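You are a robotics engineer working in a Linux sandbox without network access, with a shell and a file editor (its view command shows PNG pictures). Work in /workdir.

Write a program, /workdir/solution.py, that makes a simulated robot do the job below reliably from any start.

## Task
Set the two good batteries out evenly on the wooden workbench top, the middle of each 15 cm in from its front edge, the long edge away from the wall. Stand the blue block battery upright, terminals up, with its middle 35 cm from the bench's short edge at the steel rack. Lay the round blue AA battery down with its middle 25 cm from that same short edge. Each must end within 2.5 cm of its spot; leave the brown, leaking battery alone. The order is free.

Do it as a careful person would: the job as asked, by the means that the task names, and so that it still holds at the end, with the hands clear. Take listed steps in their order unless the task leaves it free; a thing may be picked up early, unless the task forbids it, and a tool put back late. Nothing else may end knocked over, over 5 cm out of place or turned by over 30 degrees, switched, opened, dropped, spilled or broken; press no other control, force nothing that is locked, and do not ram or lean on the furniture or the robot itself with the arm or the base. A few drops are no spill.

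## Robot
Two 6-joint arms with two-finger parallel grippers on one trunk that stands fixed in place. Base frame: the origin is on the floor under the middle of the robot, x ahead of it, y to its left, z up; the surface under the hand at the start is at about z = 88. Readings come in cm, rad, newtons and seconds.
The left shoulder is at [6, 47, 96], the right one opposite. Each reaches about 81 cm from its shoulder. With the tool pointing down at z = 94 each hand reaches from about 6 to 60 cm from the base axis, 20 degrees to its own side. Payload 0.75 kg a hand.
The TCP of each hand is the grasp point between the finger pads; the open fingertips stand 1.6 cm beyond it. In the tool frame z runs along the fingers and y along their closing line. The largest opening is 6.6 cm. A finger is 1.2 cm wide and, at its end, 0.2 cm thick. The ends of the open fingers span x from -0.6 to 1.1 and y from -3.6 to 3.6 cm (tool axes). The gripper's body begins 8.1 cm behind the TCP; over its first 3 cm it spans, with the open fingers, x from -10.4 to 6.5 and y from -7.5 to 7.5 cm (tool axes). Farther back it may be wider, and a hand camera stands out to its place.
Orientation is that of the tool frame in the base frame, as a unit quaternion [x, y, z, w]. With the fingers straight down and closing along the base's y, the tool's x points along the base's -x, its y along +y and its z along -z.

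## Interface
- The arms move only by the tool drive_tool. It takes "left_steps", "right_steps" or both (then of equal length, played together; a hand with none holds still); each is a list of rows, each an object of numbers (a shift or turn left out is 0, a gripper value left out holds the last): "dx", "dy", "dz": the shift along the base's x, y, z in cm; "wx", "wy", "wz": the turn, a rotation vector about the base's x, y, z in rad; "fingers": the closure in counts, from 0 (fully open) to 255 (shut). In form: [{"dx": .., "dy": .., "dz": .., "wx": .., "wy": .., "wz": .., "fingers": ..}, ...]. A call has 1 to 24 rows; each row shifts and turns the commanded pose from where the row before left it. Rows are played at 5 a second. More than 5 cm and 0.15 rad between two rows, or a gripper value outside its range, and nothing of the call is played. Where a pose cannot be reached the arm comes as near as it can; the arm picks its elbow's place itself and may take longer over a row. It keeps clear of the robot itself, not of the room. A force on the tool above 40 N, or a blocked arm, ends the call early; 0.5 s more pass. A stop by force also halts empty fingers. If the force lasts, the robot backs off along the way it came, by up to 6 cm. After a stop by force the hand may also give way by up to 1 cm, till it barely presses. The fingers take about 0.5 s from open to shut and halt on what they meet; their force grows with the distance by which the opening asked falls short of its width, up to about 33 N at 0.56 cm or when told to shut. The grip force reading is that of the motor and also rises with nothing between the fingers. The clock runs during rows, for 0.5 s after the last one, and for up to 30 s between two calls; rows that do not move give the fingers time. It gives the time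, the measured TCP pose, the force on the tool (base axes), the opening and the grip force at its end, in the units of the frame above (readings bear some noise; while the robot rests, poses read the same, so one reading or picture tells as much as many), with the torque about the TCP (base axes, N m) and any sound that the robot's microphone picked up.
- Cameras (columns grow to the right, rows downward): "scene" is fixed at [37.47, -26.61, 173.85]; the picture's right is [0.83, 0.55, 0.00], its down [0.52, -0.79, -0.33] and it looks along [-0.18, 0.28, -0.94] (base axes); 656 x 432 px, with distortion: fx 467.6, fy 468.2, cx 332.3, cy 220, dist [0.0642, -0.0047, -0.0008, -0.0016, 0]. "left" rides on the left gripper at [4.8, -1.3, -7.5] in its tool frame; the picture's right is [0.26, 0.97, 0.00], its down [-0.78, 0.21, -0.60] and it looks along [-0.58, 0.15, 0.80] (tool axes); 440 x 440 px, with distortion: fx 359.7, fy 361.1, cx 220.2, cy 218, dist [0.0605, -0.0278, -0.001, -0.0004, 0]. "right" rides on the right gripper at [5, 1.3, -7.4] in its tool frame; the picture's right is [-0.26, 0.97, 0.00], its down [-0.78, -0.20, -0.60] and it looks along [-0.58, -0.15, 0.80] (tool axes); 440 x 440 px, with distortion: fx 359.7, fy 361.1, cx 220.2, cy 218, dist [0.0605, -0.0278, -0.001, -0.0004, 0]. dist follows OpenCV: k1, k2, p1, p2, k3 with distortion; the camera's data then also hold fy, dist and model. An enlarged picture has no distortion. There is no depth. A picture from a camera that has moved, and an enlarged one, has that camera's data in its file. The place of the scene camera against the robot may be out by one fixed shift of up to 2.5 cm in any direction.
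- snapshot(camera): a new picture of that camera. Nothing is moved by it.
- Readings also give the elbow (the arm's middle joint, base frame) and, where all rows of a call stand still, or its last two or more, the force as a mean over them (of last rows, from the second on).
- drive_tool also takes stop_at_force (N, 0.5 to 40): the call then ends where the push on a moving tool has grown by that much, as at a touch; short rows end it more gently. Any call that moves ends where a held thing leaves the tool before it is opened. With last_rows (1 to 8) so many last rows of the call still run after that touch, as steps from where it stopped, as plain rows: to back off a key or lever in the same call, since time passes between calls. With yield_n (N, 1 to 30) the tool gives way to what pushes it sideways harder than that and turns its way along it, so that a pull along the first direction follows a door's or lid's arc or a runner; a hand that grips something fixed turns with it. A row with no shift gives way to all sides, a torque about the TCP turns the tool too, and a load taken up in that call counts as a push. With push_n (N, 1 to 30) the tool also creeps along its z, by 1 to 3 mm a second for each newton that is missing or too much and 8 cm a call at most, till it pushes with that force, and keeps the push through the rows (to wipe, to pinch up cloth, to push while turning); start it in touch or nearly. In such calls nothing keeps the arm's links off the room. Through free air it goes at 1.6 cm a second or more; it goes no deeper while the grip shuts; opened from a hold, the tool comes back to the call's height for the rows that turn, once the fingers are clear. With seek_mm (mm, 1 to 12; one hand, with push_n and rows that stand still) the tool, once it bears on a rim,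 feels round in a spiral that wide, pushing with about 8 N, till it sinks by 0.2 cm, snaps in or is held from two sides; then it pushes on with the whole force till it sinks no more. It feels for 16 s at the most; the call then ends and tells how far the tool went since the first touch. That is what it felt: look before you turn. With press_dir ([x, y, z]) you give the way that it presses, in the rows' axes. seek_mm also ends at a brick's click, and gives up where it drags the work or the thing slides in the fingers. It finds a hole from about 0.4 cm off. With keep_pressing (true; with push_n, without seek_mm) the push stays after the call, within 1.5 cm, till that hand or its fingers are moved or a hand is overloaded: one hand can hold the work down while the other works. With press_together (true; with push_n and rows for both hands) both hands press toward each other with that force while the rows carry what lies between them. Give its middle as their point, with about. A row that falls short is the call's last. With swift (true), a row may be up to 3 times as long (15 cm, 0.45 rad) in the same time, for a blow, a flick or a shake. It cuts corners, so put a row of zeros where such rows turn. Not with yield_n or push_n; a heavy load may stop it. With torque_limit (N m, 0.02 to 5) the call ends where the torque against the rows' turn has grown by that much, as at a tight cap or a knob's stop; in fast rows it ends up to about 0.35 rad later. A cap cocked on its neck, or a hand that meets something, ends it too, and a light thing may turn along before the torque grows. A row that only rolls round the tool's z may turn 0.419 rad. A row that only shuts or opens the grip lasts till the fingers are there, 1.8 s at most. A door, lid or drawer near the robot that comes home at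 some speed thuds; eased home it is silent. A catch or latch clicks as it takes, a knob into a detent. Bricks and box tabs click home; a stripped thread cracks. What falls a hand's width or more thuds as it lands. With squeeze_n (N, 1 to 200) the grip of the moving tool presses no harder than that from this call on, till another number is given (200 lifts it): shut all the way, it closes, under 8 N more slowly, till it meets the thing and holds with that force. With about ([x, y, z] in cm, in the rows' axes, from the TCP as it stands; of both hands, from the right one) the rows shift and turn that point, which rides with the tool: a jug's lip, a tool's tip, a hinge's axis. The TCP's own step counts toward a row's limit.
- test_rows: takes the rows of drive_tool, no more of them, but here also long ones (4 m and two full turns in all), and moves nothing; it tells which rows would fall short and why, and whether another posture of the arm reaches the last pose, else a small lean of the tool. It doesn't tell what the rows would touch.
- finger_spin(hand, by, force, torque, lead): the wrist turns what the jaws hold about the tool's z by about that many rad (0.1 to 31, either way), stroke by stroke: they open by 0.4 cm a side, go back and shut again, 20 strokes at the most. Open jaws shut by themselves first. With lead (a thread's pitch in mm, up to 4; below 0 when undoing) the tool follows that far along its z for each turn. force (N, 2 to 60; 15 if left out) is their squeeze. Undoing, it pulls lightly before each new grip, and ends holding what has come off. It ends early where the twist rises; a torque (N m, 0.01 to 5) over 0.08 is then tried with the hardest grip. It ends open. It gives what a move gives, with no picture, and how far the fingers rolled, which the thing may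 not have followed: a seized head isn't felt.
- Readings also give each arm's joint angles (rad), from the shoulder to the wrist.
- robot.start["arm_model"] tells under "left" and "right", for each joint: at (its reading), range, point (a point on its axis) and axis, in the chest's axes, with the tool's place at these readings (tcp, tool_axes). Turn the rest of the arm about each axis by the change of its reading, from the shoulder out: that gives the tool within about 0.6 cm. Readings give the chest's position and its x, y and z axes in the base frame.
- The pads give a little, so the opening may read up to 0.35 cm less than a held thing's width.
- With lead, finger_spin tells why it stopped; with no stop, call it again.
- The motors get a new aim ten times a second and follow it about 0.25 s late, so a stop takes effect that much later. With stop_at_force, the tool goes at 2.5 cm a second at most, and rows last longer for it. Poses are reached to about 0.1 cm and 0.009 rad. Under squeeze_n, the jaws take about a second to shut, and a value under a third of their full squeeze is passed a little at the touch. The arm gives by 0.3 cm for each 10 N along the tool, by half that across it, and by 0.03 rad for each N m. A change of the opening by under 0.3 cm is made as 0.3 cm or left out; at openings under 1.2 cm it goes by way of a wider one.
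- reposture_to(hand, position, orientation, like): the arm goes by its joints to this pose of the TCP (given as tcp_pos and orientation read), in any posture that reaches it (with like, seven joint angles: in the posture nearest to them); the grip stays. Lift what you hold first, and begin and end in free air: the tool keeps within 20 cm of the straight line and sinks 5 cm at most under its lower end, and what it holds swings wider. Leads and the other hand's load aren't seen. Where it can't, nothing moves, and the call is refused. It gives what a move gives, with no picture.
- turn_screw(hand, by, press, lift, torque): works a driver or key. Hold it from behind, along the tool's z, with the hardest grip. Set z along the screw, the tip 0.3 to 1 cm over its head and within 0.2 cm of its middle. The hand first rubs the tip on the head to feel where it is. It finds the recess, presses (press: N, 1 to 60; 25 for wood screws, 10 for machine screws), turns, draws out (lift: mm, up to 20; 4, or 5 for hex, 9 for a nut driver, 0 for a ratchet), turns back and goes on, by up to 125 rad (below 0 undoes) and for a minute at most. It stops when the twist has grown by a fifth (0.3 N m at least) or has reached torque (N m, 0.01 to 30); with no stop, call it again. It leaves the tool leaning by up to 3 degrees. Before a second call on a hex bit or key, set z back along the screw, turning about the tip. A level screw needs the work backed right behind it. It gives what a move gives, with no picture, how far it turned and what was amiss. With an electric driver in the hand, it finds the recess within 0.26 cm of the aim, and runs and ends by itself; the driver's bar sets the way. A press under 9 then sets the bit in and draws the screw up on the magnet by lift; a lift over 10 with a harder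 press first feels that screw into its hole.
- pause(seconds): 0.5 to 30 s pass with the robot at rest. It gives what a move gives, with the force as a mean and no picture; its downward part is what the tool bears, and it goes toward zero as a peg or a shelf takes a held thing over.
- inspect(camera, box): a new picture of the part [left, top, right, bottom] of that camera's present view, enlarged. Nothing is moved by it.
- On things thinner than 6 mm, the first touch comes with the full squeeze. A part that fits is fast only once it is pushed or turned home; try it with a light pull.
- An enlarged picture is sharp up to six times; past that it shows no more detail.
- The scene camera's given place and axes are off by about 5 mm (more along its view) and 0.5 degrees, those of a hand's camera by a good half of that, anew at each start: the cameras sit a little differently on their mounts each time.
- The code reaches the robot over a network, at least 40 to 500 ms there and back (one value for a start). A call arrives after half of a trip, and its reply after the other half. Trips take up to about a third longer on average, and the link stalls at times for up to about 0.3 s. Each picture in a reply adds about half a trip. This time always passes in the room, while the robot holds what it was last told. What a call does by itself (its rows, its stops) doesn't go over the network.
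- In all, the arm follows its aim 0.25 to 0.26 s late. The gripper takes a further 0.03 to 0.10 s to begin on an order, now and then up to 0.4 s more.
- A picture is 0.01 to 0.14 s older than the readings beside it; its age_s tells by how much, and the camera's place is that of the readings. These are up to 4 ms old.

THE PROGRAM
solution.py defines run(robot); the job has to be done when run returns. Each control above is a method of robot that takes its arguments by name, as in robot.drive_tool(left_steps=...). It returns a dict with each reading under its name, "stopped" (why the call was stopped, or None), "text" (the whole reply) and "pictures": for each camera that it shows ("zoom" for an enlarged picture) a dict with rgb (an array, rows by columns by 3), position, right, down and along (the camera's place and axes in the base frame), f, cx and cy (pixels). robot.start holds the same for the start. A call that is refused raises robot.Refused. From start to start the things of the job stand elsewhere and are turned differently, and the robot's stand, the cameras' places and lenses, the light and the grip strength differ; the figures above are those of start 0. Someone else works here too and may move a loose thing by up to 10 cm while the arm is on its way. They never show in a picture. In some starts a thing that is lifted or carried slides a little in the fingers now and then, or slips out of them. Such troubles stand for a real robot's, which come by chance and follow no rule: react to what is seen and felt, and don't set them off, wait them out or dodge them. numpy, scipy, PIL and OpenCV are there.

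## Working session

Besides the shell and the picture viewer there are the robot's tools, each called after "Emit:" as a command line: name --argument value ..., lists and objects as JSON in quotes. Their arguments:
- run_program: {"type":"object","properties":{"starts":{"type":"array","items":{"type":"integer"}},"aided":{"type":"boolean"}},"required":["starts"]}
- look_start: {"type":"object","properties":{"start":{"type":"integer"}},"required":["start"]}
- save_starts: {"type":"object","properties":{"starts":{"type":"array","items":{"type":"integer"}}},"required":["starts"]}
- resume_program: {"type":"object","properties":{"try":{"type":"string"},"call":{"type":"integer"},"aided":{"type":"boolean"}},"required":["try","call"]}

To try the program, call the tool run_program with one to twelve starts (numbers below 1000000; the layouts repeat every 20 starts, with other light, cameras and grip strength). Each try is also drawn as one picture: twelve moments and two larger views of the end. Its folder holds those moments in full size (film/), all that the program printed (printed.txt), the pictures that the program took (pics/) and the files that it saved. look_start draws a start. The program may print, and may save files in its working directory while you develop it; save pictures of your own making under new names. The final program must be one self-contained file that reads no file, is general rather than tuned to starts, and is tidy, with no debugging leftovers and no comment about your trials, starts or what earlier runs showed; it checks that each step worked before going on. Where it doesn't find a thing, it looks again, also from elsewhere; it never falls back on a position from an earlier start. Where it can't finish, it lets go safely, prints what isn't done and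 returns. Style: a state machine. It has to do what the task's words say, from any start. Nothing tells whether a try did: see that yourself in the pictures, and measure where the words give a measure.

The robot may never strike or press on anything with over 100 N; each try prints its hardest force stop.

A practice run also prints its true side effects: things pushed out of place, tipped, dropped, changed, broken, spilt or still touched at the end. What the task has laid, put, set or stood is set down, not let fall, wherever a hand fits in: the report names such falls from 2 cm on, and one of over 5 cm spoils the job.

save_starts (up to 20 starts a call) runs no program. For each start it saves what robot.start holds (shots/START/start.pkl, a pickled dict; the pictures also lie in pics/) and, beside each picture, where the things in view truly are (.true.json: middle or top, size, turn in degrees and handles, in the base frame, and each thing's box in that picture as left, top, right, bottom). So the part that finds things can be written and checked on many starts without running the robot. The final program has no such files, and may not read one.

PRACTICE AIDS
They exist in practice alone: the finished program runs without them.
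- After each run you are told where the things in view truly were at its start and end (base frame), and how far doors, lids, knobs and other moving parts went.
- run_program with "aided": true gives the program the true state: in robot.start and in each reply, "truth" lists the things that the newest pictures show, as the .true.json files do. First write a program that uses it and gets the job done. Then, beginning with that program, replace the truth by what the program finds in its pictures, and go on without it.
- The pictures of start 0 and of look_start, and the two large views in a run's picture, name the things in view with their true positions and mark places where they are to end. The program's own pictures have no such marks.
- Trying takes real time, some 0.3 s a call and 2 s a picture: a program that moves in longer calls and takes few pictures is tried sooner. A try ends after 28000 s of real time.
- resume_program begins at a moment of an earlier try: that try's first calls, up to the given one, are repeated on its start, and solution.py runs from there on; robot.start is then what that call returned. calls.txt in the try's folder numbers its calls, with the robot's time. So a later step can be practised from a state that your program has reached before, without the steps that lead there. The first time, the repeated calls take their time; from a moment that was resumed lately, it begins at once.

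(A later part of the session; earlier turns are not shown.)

View /workdir/dev/m0.png

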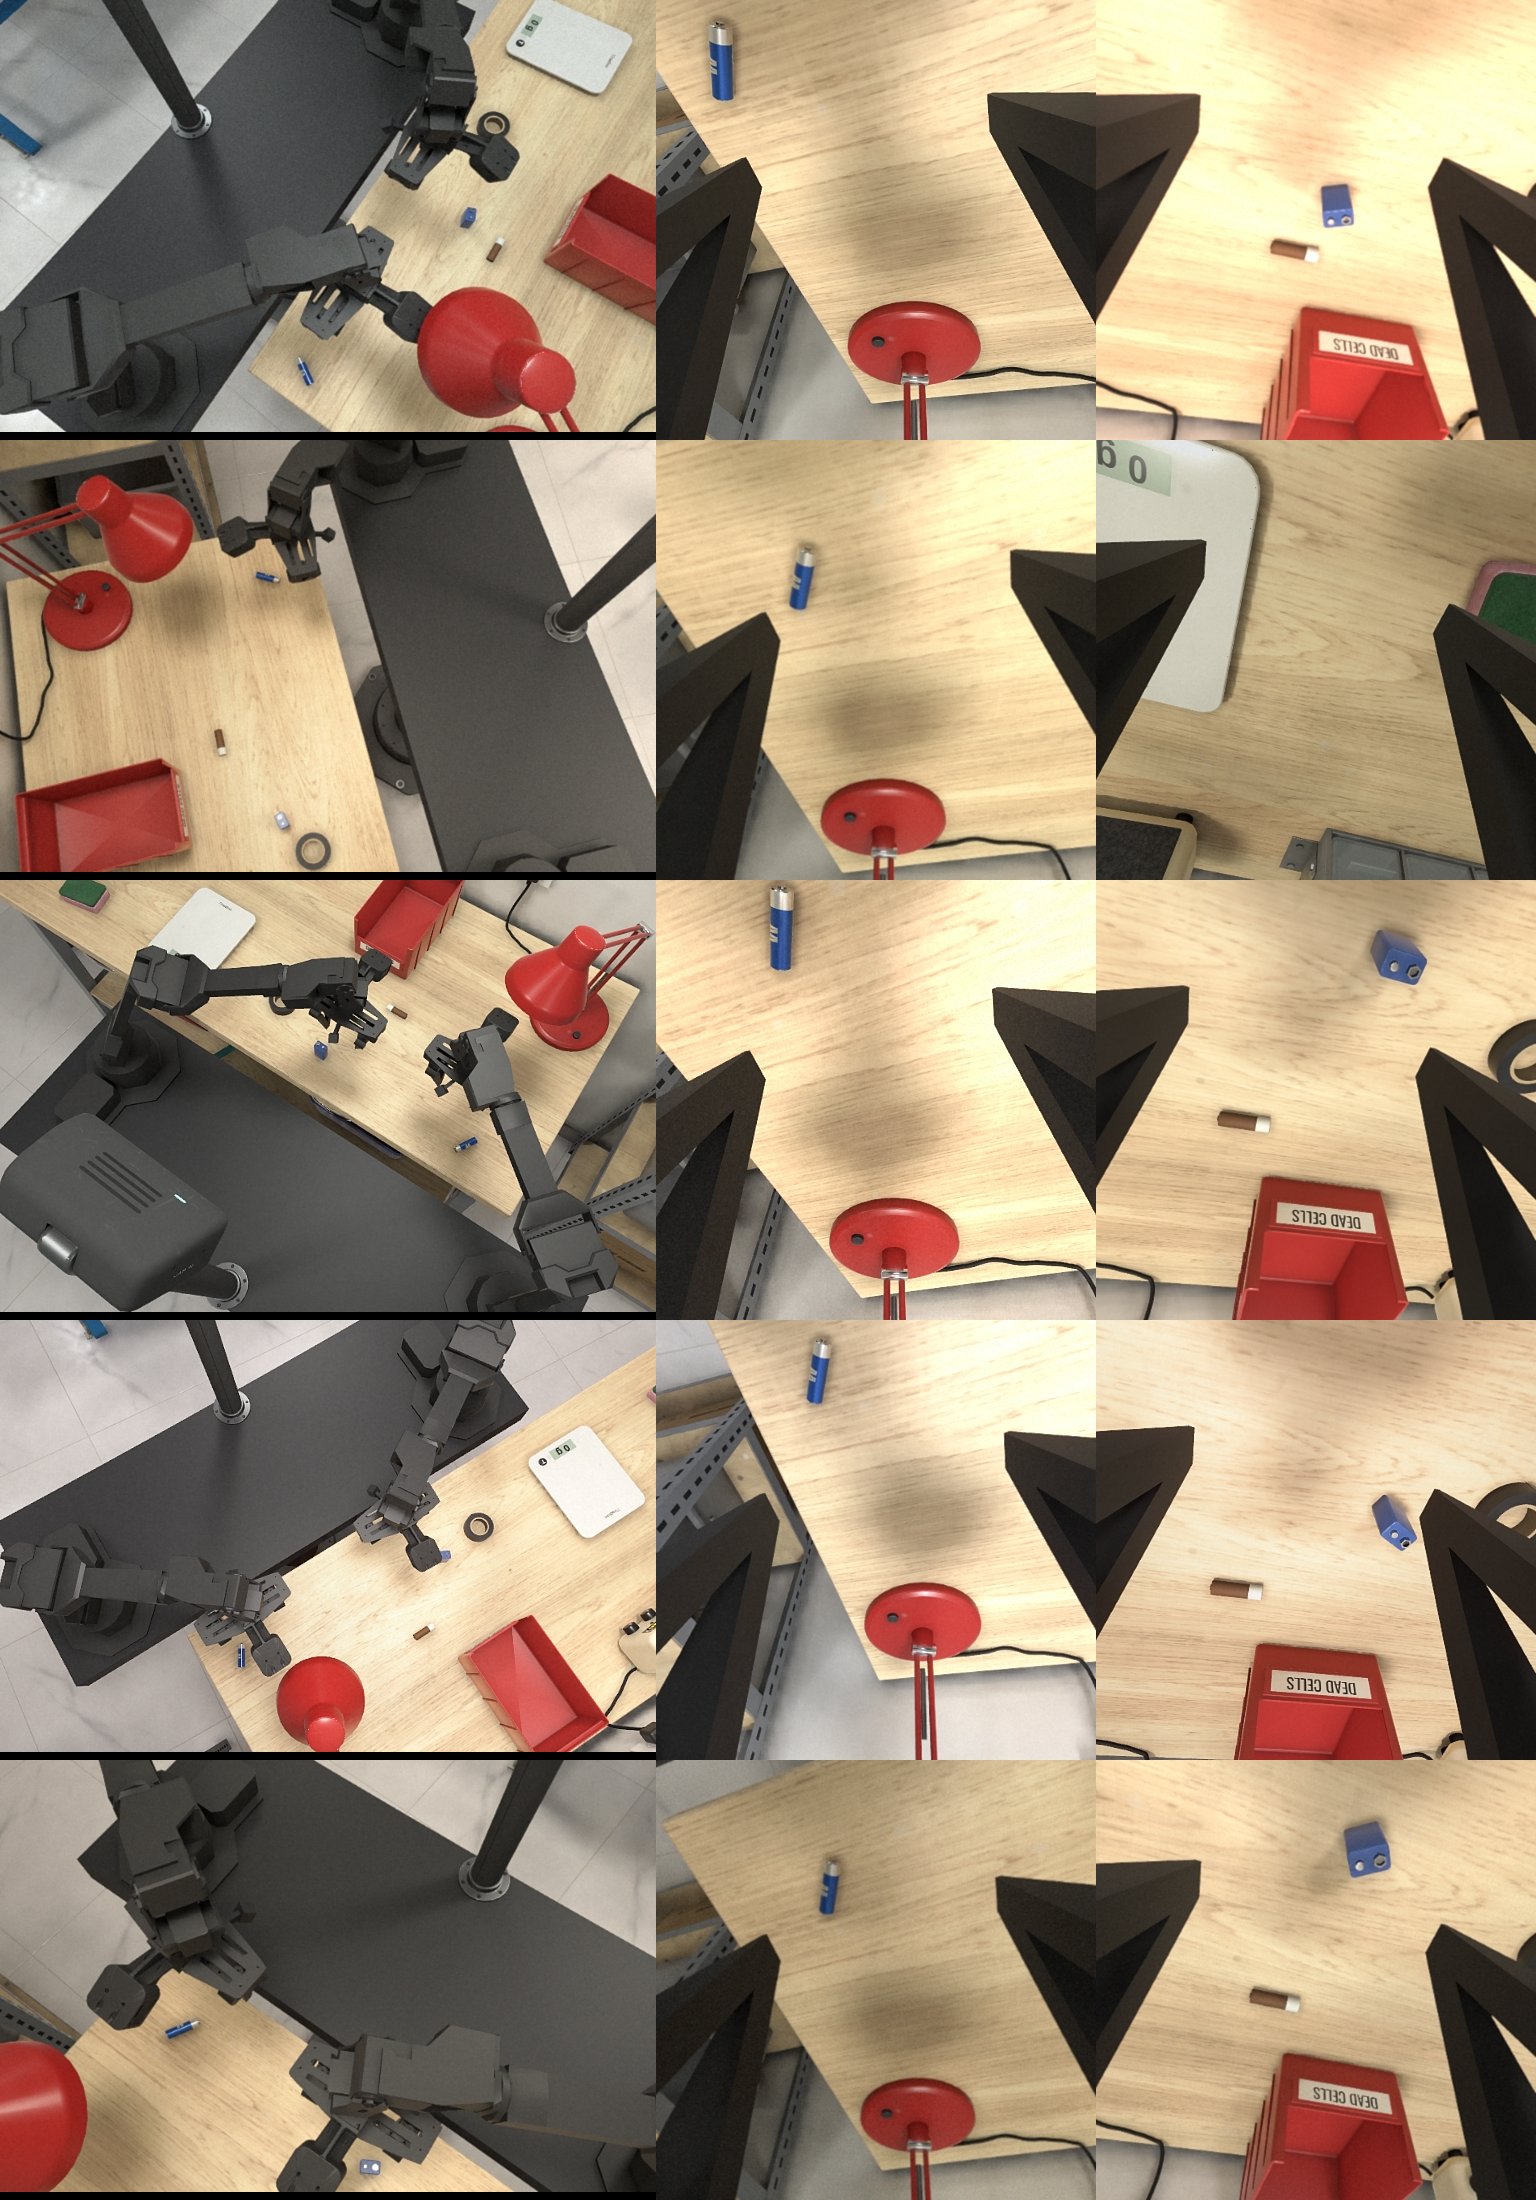

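View /workdir/dev/m1.png

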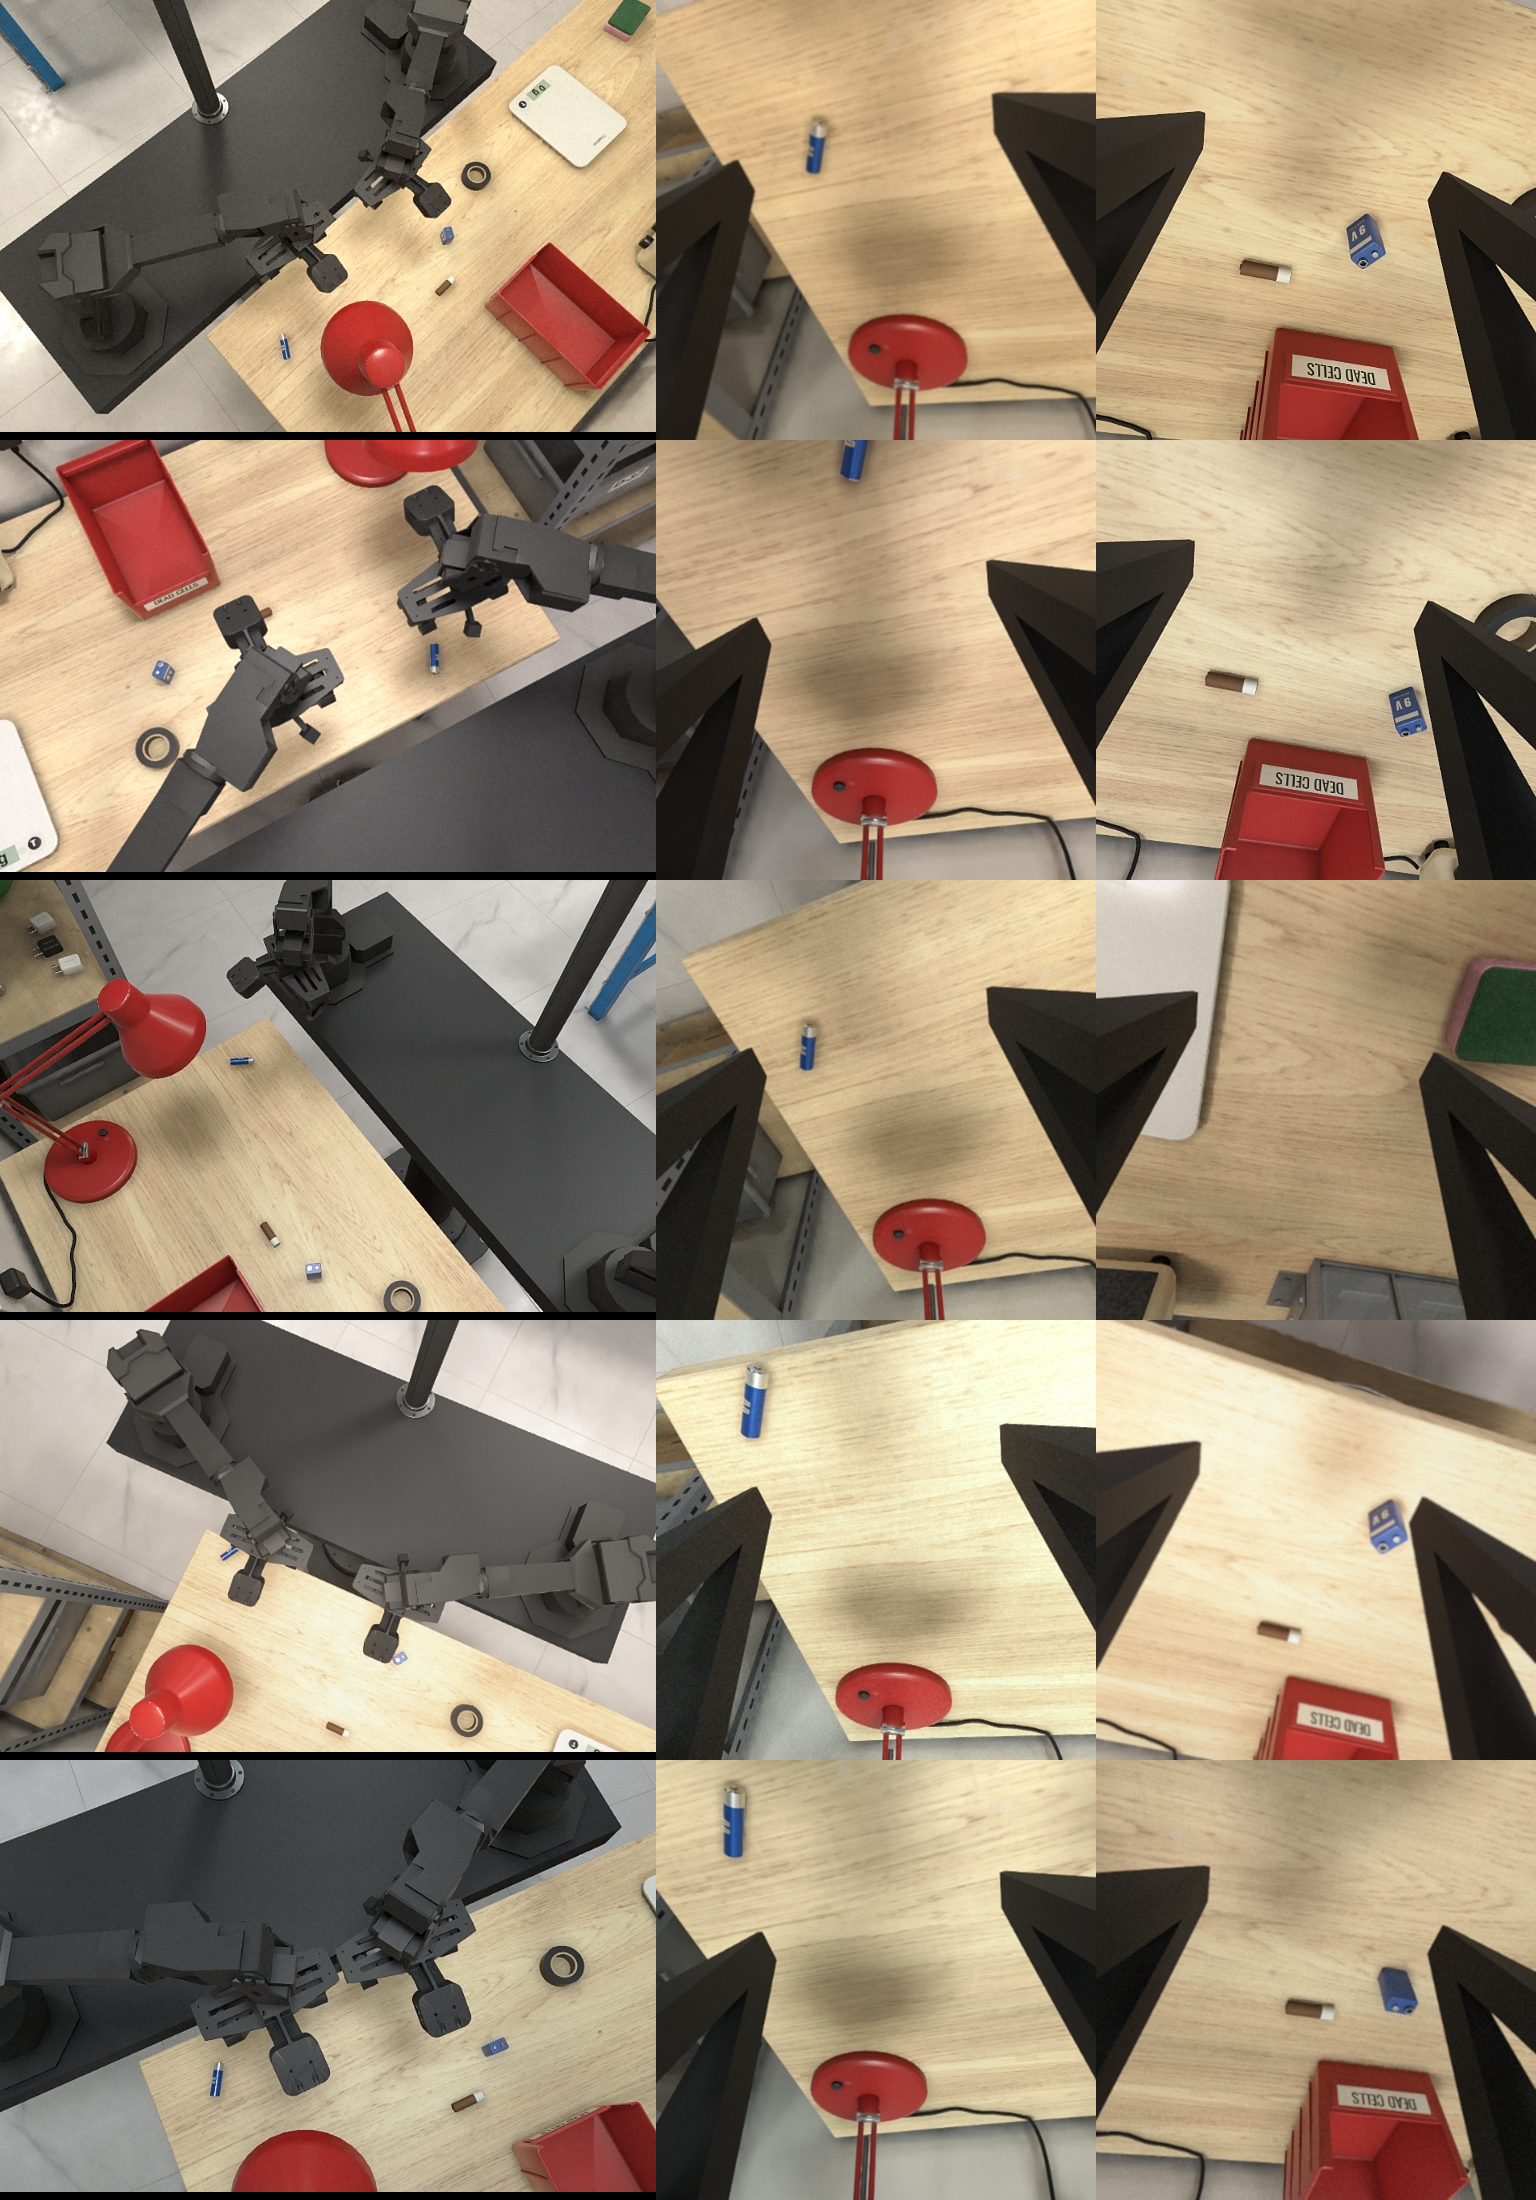

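View /workdir/dev/m2.png

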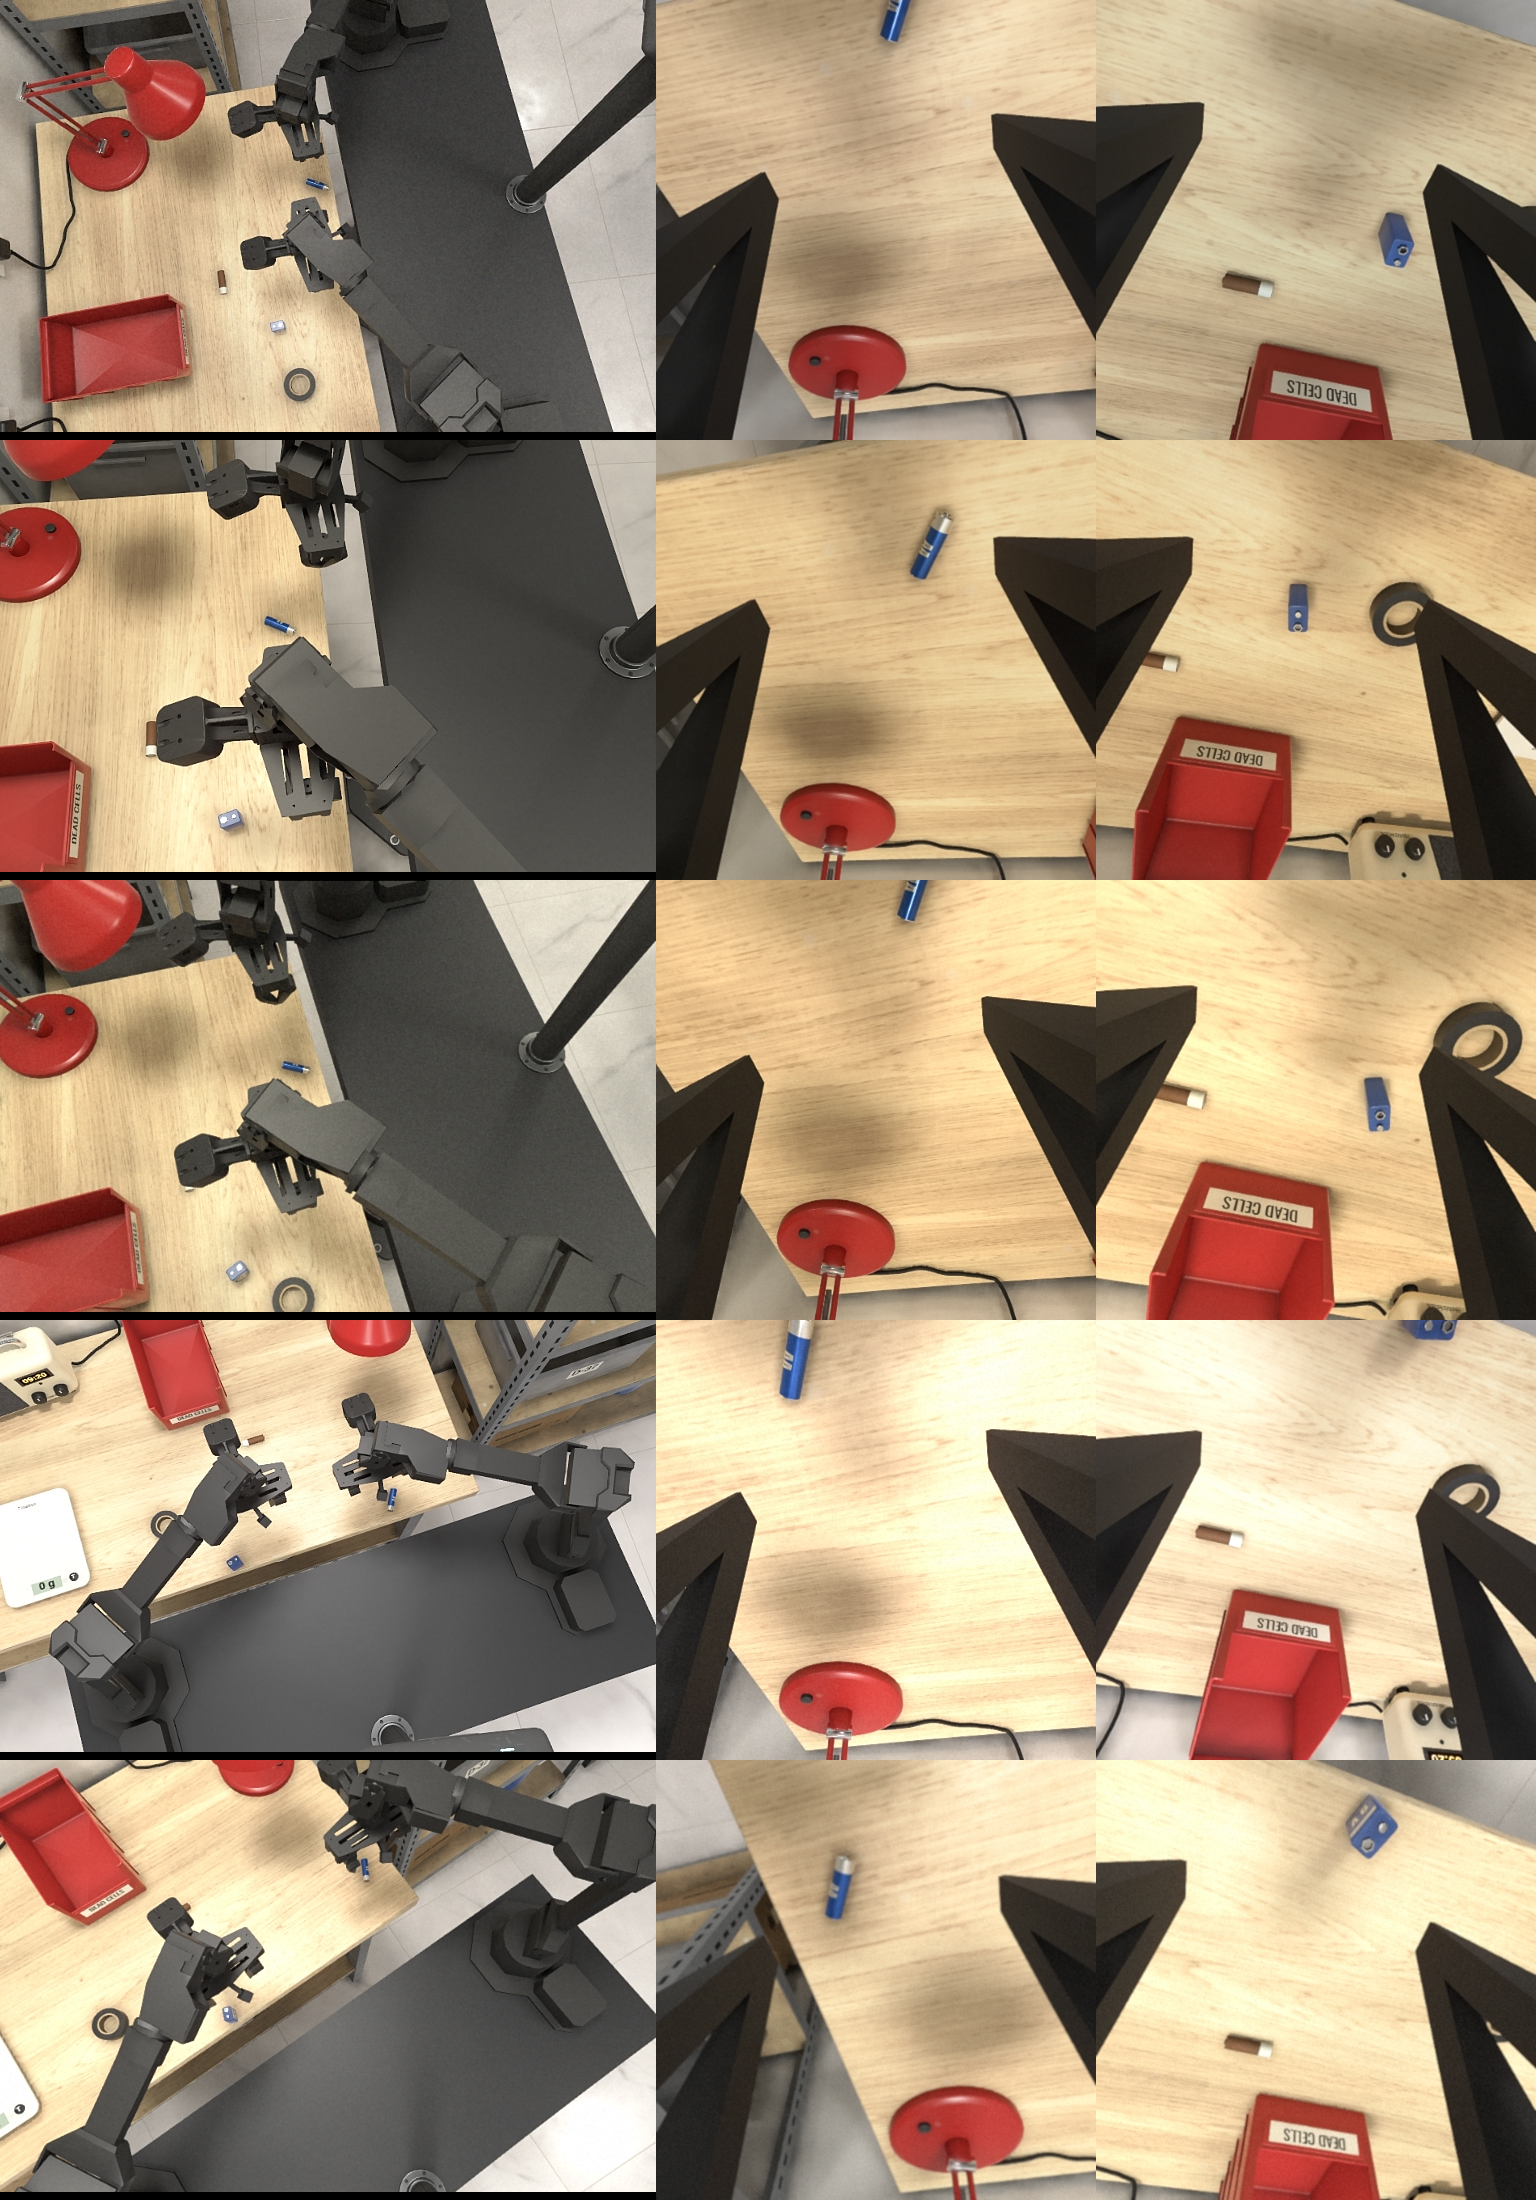

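View /workdir/dev/m3.png

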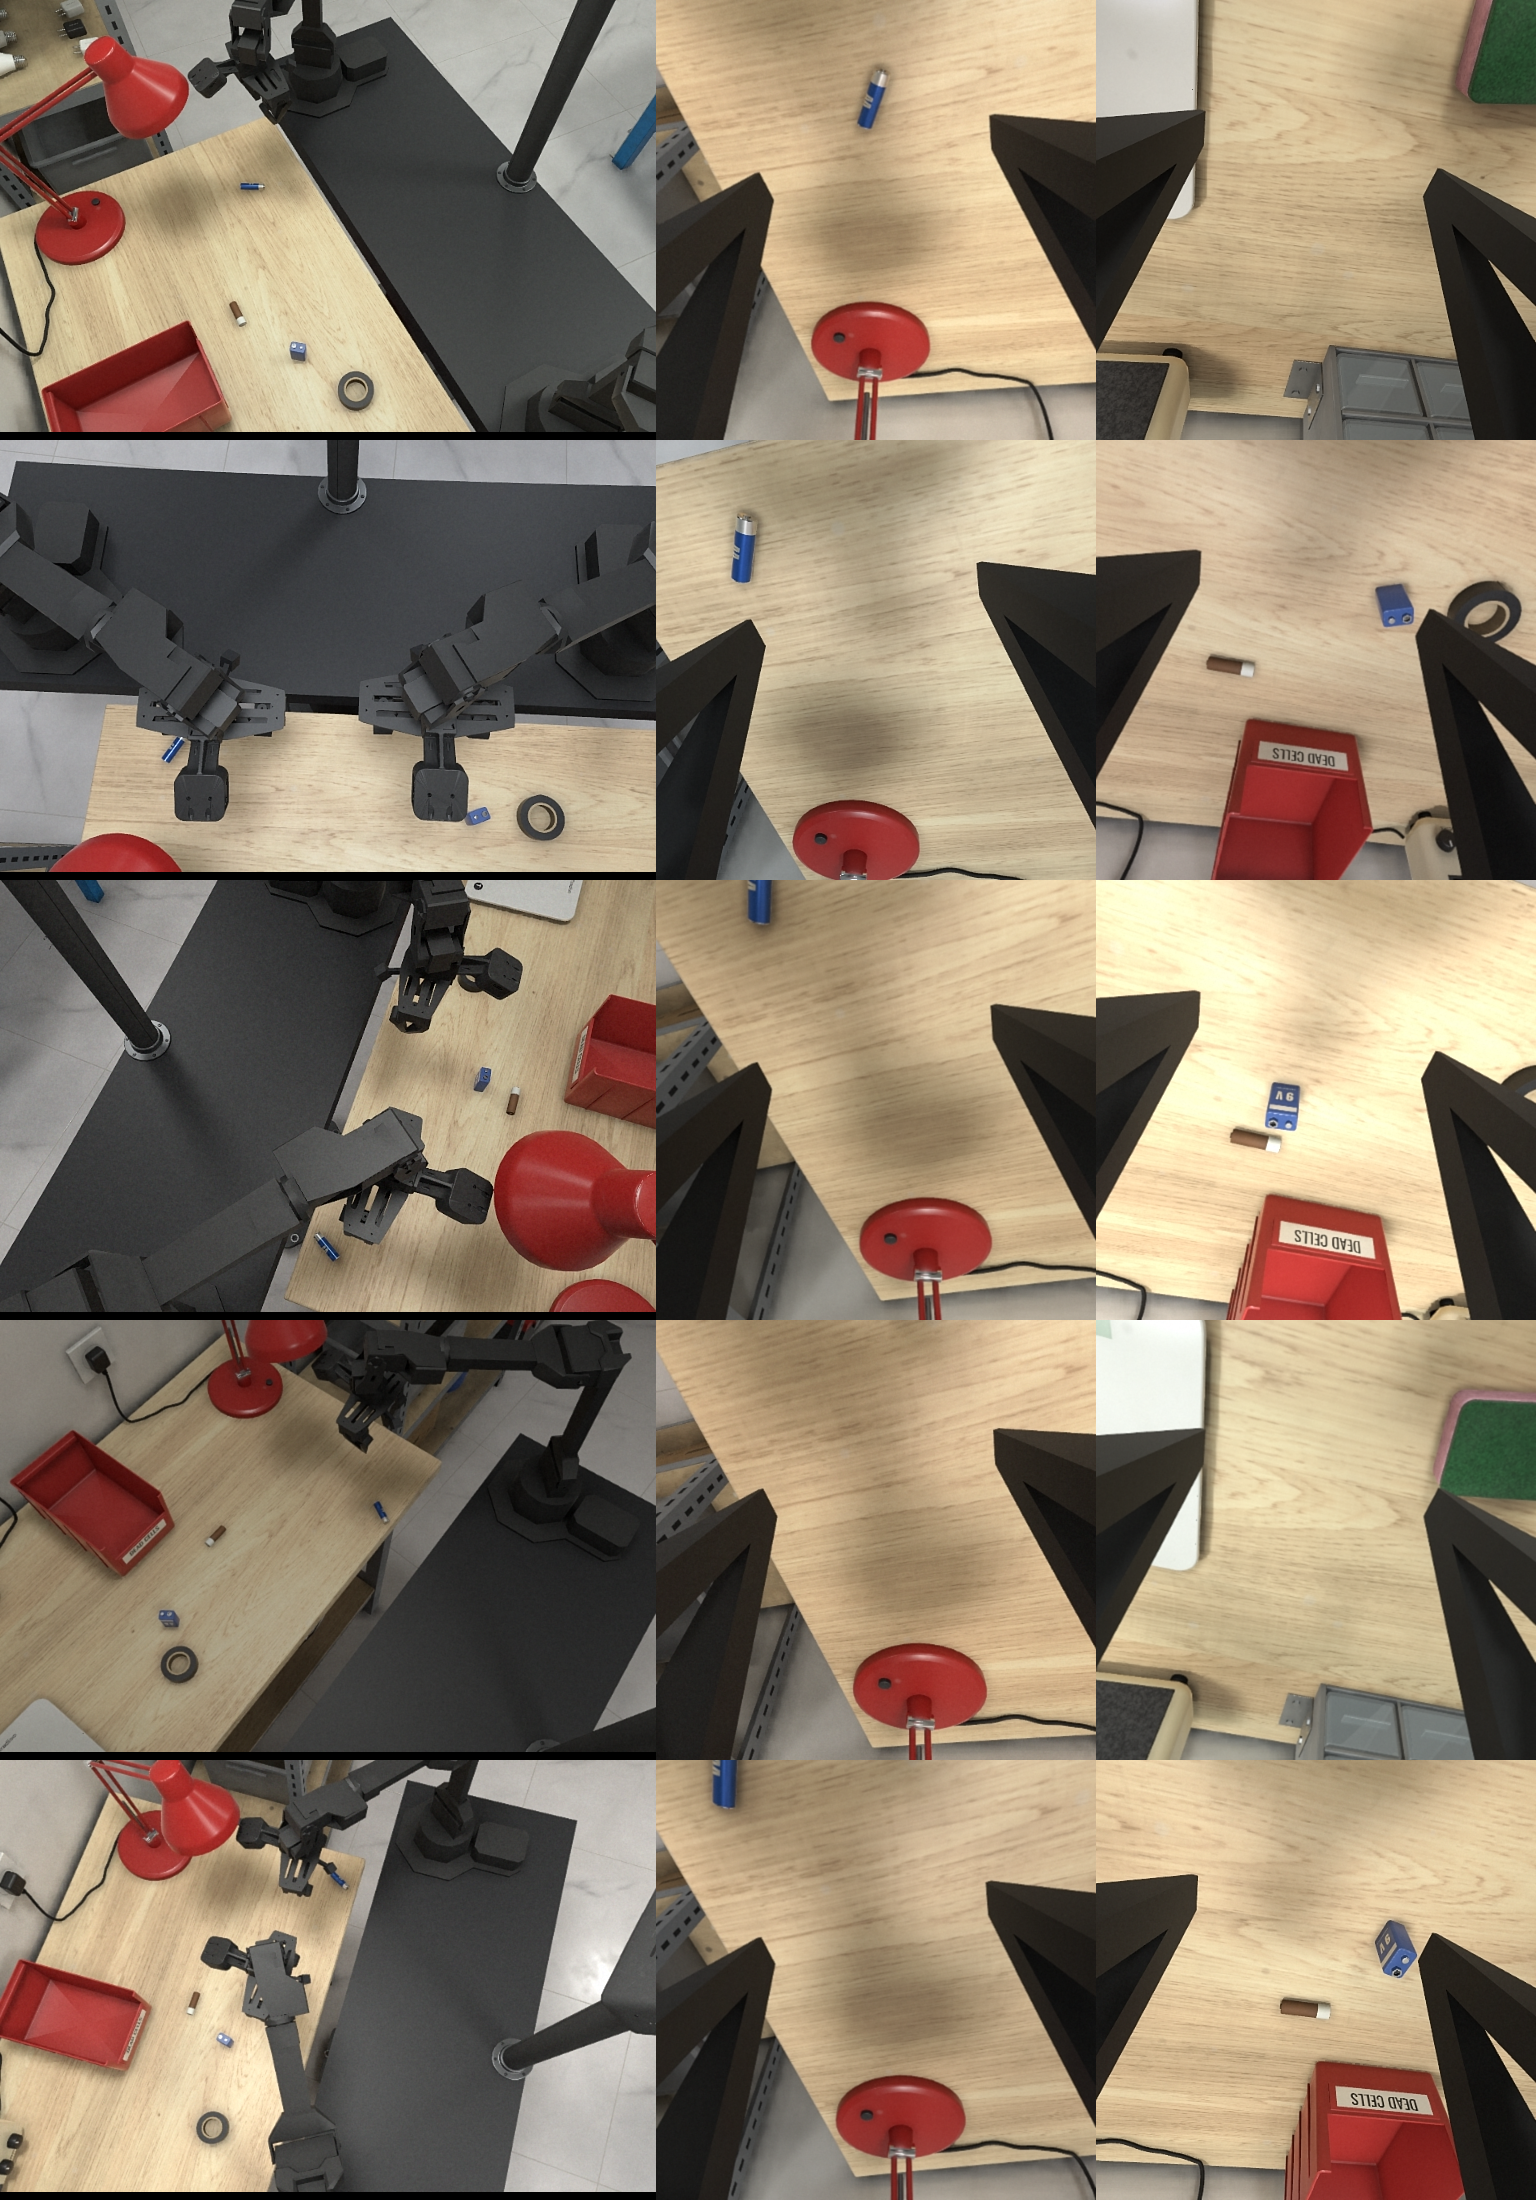

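```bash
cd /workdir && cat > dev/common.py <<'E'
import json,pickle,numpy as np,cv2
def load(s): return pickle.load(open(f'/workdir/shots/{s}/start.pkl','rb'))
def truth(s,c=None):
    th={}
    for cc in ([c] if c else ['scene','left','right']):
        for t in json.load(open(f'/workdir/shots/{s}/pics/000_{cc}.true.json'))['things']: th.setdefault(t['name'],t)
    return th
def off(s):
    t=truth(s)['leaking dead battery']['centre']; return np.array([t[0]-48,t[1]-8,0])
def proj(p,P):
    P=np.asarray(P,float)-p['position']
    z=P@p['along']; x=P@p['right']/z; y=P@p['down']/z
    k1,k2,p1,p2,k3=p.get('dist',[0]*5); r2=x*x+y*y; g=1+k1*r2+k2*r2*r2+k3*r2**3
    xd=x*g+2*p1*x*y+p2*(r2+2*x*x); yd=y*g+p1*(r2+2*y*y)+2*p2*x*y
    return np.stack([p['cx']+p['f']*xd,p['cy']+p.get('fy',p['f'])*yd],-1),z
E
cat > dev/a1.py <<'E'
from common import *
for s in range(20):
    st=load(s)
    for c in ['scene','left','right']:
        p=st['pictures'][c]; out=[]
        for n,t in truth(s,c).items():
            if 'box' in t and n in('aa battery','block battery','leaking dead battery'):
                uv,z=proj(p,t['centre']); b=t['box']
                d=(np.array([(b[0]+b[2])/2,(b[1]+b[3])/2])-uv)*z/p['f']
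                out.append(f'{n[:5]} {d.round(2)}')
        print(s,c,round(p['f']),out)
E
cd dev && python3 a1.py
cat > a2.py <<'E'
from common import *
from PIL import Image
tiles=[]
for s in [0,1,4,7,8,11,14,15]:
    st=load(s); p=st['pictures']['right']; o=off(s)
    X,Y=np.meshgrid(np.arange(15,60,.1),np.arange(-42,0,.1),indexing='ij')
    uv,z=proj(p,np.stack([X+o[0],Y+o[1],X*0+88],-1))
    im=cv2.remap(p['rgb'],uv[...,0].astype('f4'),uv[...,1].astype('f4'),cv2.INTER_LINEAR).copy()
    im[int((22.2-15)*10),::4]=(255,0,0); im[::4,int((-34.4+42)*10)]=(255,0,0)
    tiles.append(im)
Image.fromarray(np.vstack([np.hstack(tiles[:4]),np.hstack(tiles[4:])])).save('t.png')
E
python3 a2.py
```

```text
0 scene 468 ['block [ 2.49 -0.74]', 'aa ba [ 2.92 -0.81]', 'leaki [ 2.64 -0.87]']
0 left 360 ['block [-0.66  0.34]', 'leaki [-0.86  0.6 ]']
0 right 360 ['aa ba [-0.07 -1.78]']
1 scene 579 ['block [ 0.56 -0.91]', 'aa ba [ 0.83 -1.36]', 'leaki [ 0.53 -0.95]']
1 left 360 []
1 right 360 ['aa ba [-0.69 -0.15]']
2 scene 579 ['block [ 1.83 -0.35]', 'aa ba [ 2.11 -0.34]', 'leaki [ 1.79 -0.47]']
2 left 360 ['block [-0.04 -1.09]', 'leaki [ 0.23 -0.76]']
2 right 360 ['aa ba [-0.03 -0.35]']
3 scene 579 ['block [-1.45 -0.82]', 'aa ba [-1.73 -0.34]', 'leaki [-1.73 -0.98]']
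3 left 360 ['block [-0.6  -0.15]', 'leaki [-0.43  1.07]']
3 right 360 ['aa ba [ 0.62 -2.33]']
4 scene 579 ['block [0.3  2.44]', 'aa ba [0.07 2.53]']
4 left 360 ['block [ 0.99 -1.16]', 'leaki [ 0.42 -1.82]']
4 right 360 ['aa ba [ 1.43 -0.07]']
5 scene 579 ['block [0.73 0.57]', 'aa ba [0.82 0.46]', 'leaki [0.78 0.56]']
5 left 360 ['block [-0.67  1.06]', 'leaki [-0.84  1.36]']
5 right 360 ['aa ba [ 2.75 -2.05]']
6 scene 579 ['block [-0.74  0.82]', 'aa ba [-0.49  0.63]', 'leaki [0.76 0.08]']
6 left 360 ['block [ 0.78 -0.54]', 'leaki [ 1.02 -0.63]']
6 right 360 ['aa ba [-0.52  0.43]']
7 scene 579 ['block [1.49 1.26]', 'aa ba [1.57 0.65]', 'leaki [1.51 1.06]']
7 left 360 []
7 right 360 ['aa ba [1.63 0.54]']
8 scene 579 ['block [ 1.06 -0.06]', 'aa ba [1.08 0.21]', 'leaki [ 1.16 -0.08]']
8 left 360 ['block [1.58 1.97]', 'leaki [1.9  1.35]']
8 right 360 ['aa ba [-0.17 -2.74]']
9 scene 579 ['block [ 0.76 -0.67]', 'aa ba [ 0.76 -0.55]', 'leaki [ 0.83 -0.66]']
9 left 360 ['block [ 0.68 -1.85]', 'leaki [ 0.71 -1.64]']
9 right 360 ['aa ba [-1.11 -2.98]']
10 scene 579 ['block [ 0.78 -0.79]', 'aa ba [ 0.97 -0.76]', 'leaki [ 0.9  -0.83]']
10 left 360 ['block [-0.14  2.45]', 'leaki [-0.17  2.67]']
10 right 360 ['aa ba [-0.71  1.88]']
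11 scene 579 ['block [-1.86  0.32]', 'aa ba [-1.77  0.03]', 'leaki [-2.07  0.27]']
11 left 360 ['block [-1.6  -0.79]', 'leaki [-1.44 -0.88]']
11 right 360 ['aa ba [ 0.39 -1.43]']
12 scene 520 ['block [-2.48  0.31]', 'aa ba [-2.71  0.08]', 'leaki [-2.35  2.49]']
12 left 360 ['block [-0.01  0.78]', 'leaki [0.59 0.23]']
12 right 360 ['aa ba [0.5  1.58]']
13 scene 579 ['block [1.49 0.82]', 'aa ba [1.75 0.53]', 'leaki [1.38 0.61]']
13 left 360 ['block [-0.59 -0.04]', 'leaki [-1.69 -1.58]']
13 right 360 ['aa ba [-1.24 -0.5 ]']
14 scene 454 ['block [-0.38  1.37]', 'aa ba [-0.44  1.32]', 'leaki [1.14 0.66]']
14 left 360 ['block [-0.49 -0.12]', 'leaki [-2.12 -0.59]']
14 right 360 ['aa ba [-0.03  0.58]']
15 scene 579 ['block [ 1.07 -2.2 ]', 'aa ba [ 1.47 -2.  ]', 'leaki [ 1.42 -2.15]']
15 left 360 []
15 right 360 ['aa ba [0.01 0.24]']
16 scene 579 ['block [-0.14  1.37]', 'aa ba [-0.79  1.67]']
16 left 360 ['block [-0.56 -1.24]', 'leaki [-0.58 -1.22]']
16 right 360 ['aa ba [1.4  0.45]']
17 scene 513 ['block [ 2.31 -1.78]', 'aa ba [ 2.2  -1.63]', 'leaki [ 2.51 -1.86]']
17 left 360 ['block [-0.04  0.3 ]', 'leaki [-0.1   0.25]']
17 right 360 ['aa ba [0.04 1.67]']
18 scene 579 ['block [-2.52  0.26]', 'aa ba [-2.24 -0.31]', 'leaki [-2.55 -0.01]']
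18 left 360 []
18 right 360 []
19 scene 579 ['block [-0.6  -0.91]', 'aa ba [-0.71 -1.02]', 'leaki [-0.77 -0.84]']
19 left 360 ['block [ 0.33 -1.3 ]', 'leaki [ 0.67 -0.95]']
19 right 360 ['aa ba [-0.2   1.09]']
```

View /workdir/dev/t.png

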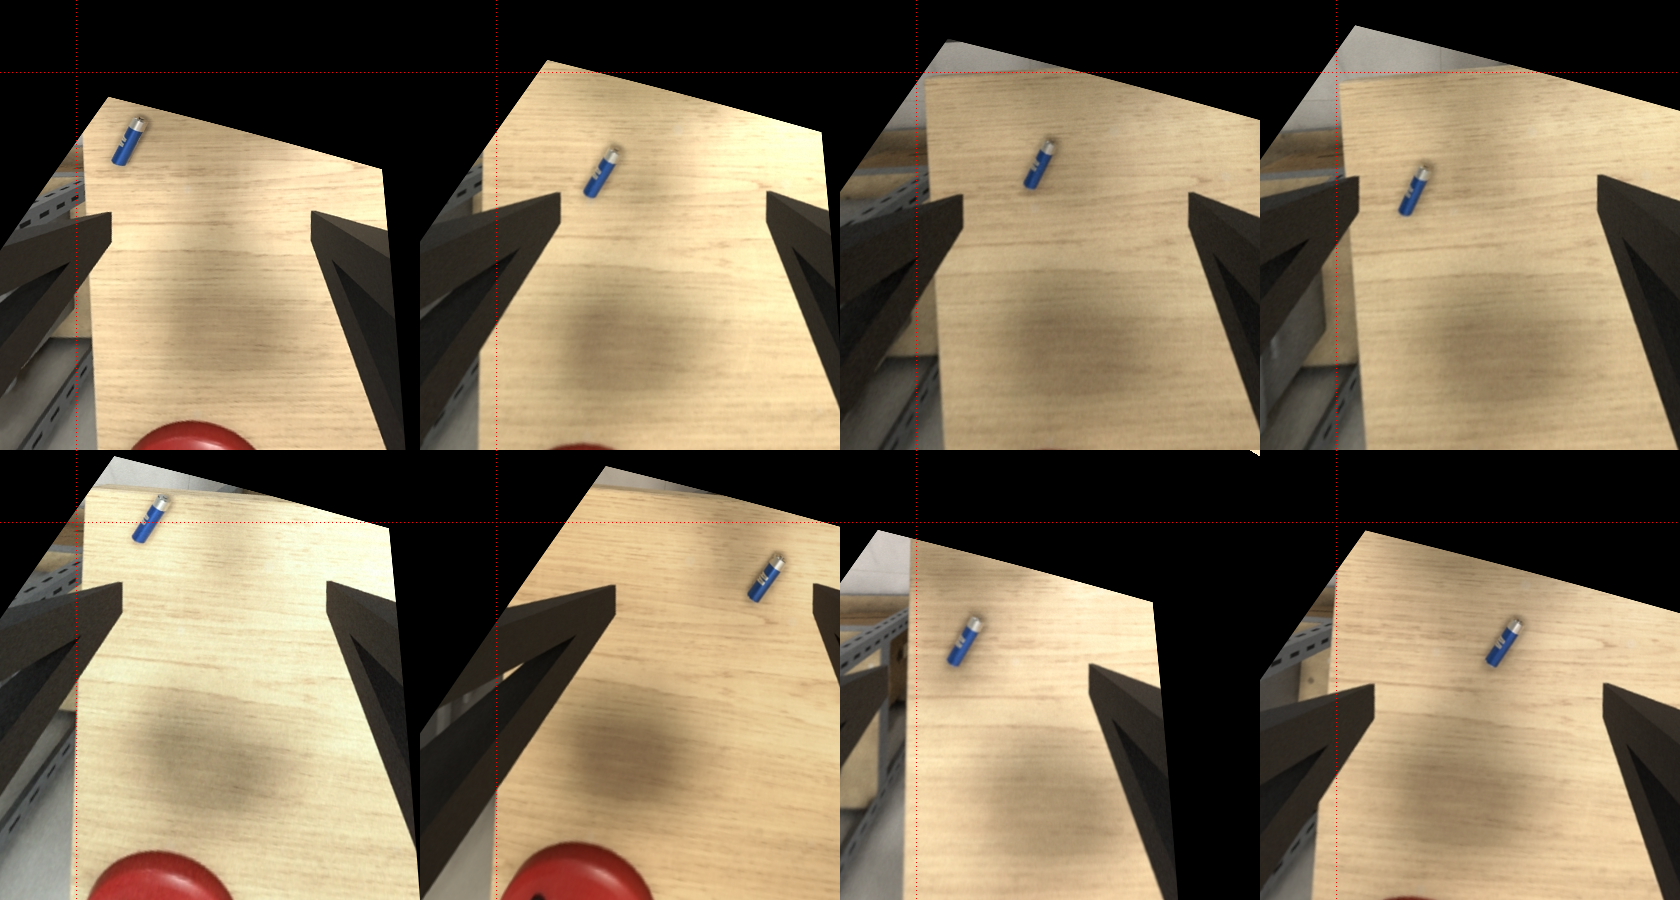

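Emit:
look_start --start 7

```text
time_s: 0.0
left_tcp_pos: [37.41, 65.59, 106.42]
left_orientation: [-0.001, 1.0, -0.009, -0.016]
left_contact_force: [0.2, -0.3, 0.4]
left_ft_torque: [0.02, -0.04, -0.01]
left_width: 6.6
left_gripper_force: 0.2
left_joint angles: [-0.534, 0.042, 0.0, 1.506, -0.002, 1.628, -0.534]
left_elbow: [12.22, 50.68, 125.71]
right_tcp_pos: [28.4, -21.18, 113.47]
right_orientation: [0.0, 1.0, -0.002, -0.003]
right_contact_force: [0.5, 0.7, 1.5]
right_ft_torque: [-0.03, 0.06, 0.01]
right_width: 6.6
right_gripper_force: 0.0
right_joint angles: [0.855, -0.023, 0.0, 1.347, 0.003, 1.826, 0.855]
right_elbow: [9.5, -43.0, 126.09]
chest position: [0.01, 0.01, 96.0]
chest axes: [[1.0, 0.0, 0.0], [0.0, 1.0, 0.0], [0.0, 0.0, 1.0]]
pictures: runs/002_start7/pics/000_scene.png, runs/002_start7/pics/000_right.png, runs/002_start7/pics/000_left.png
```

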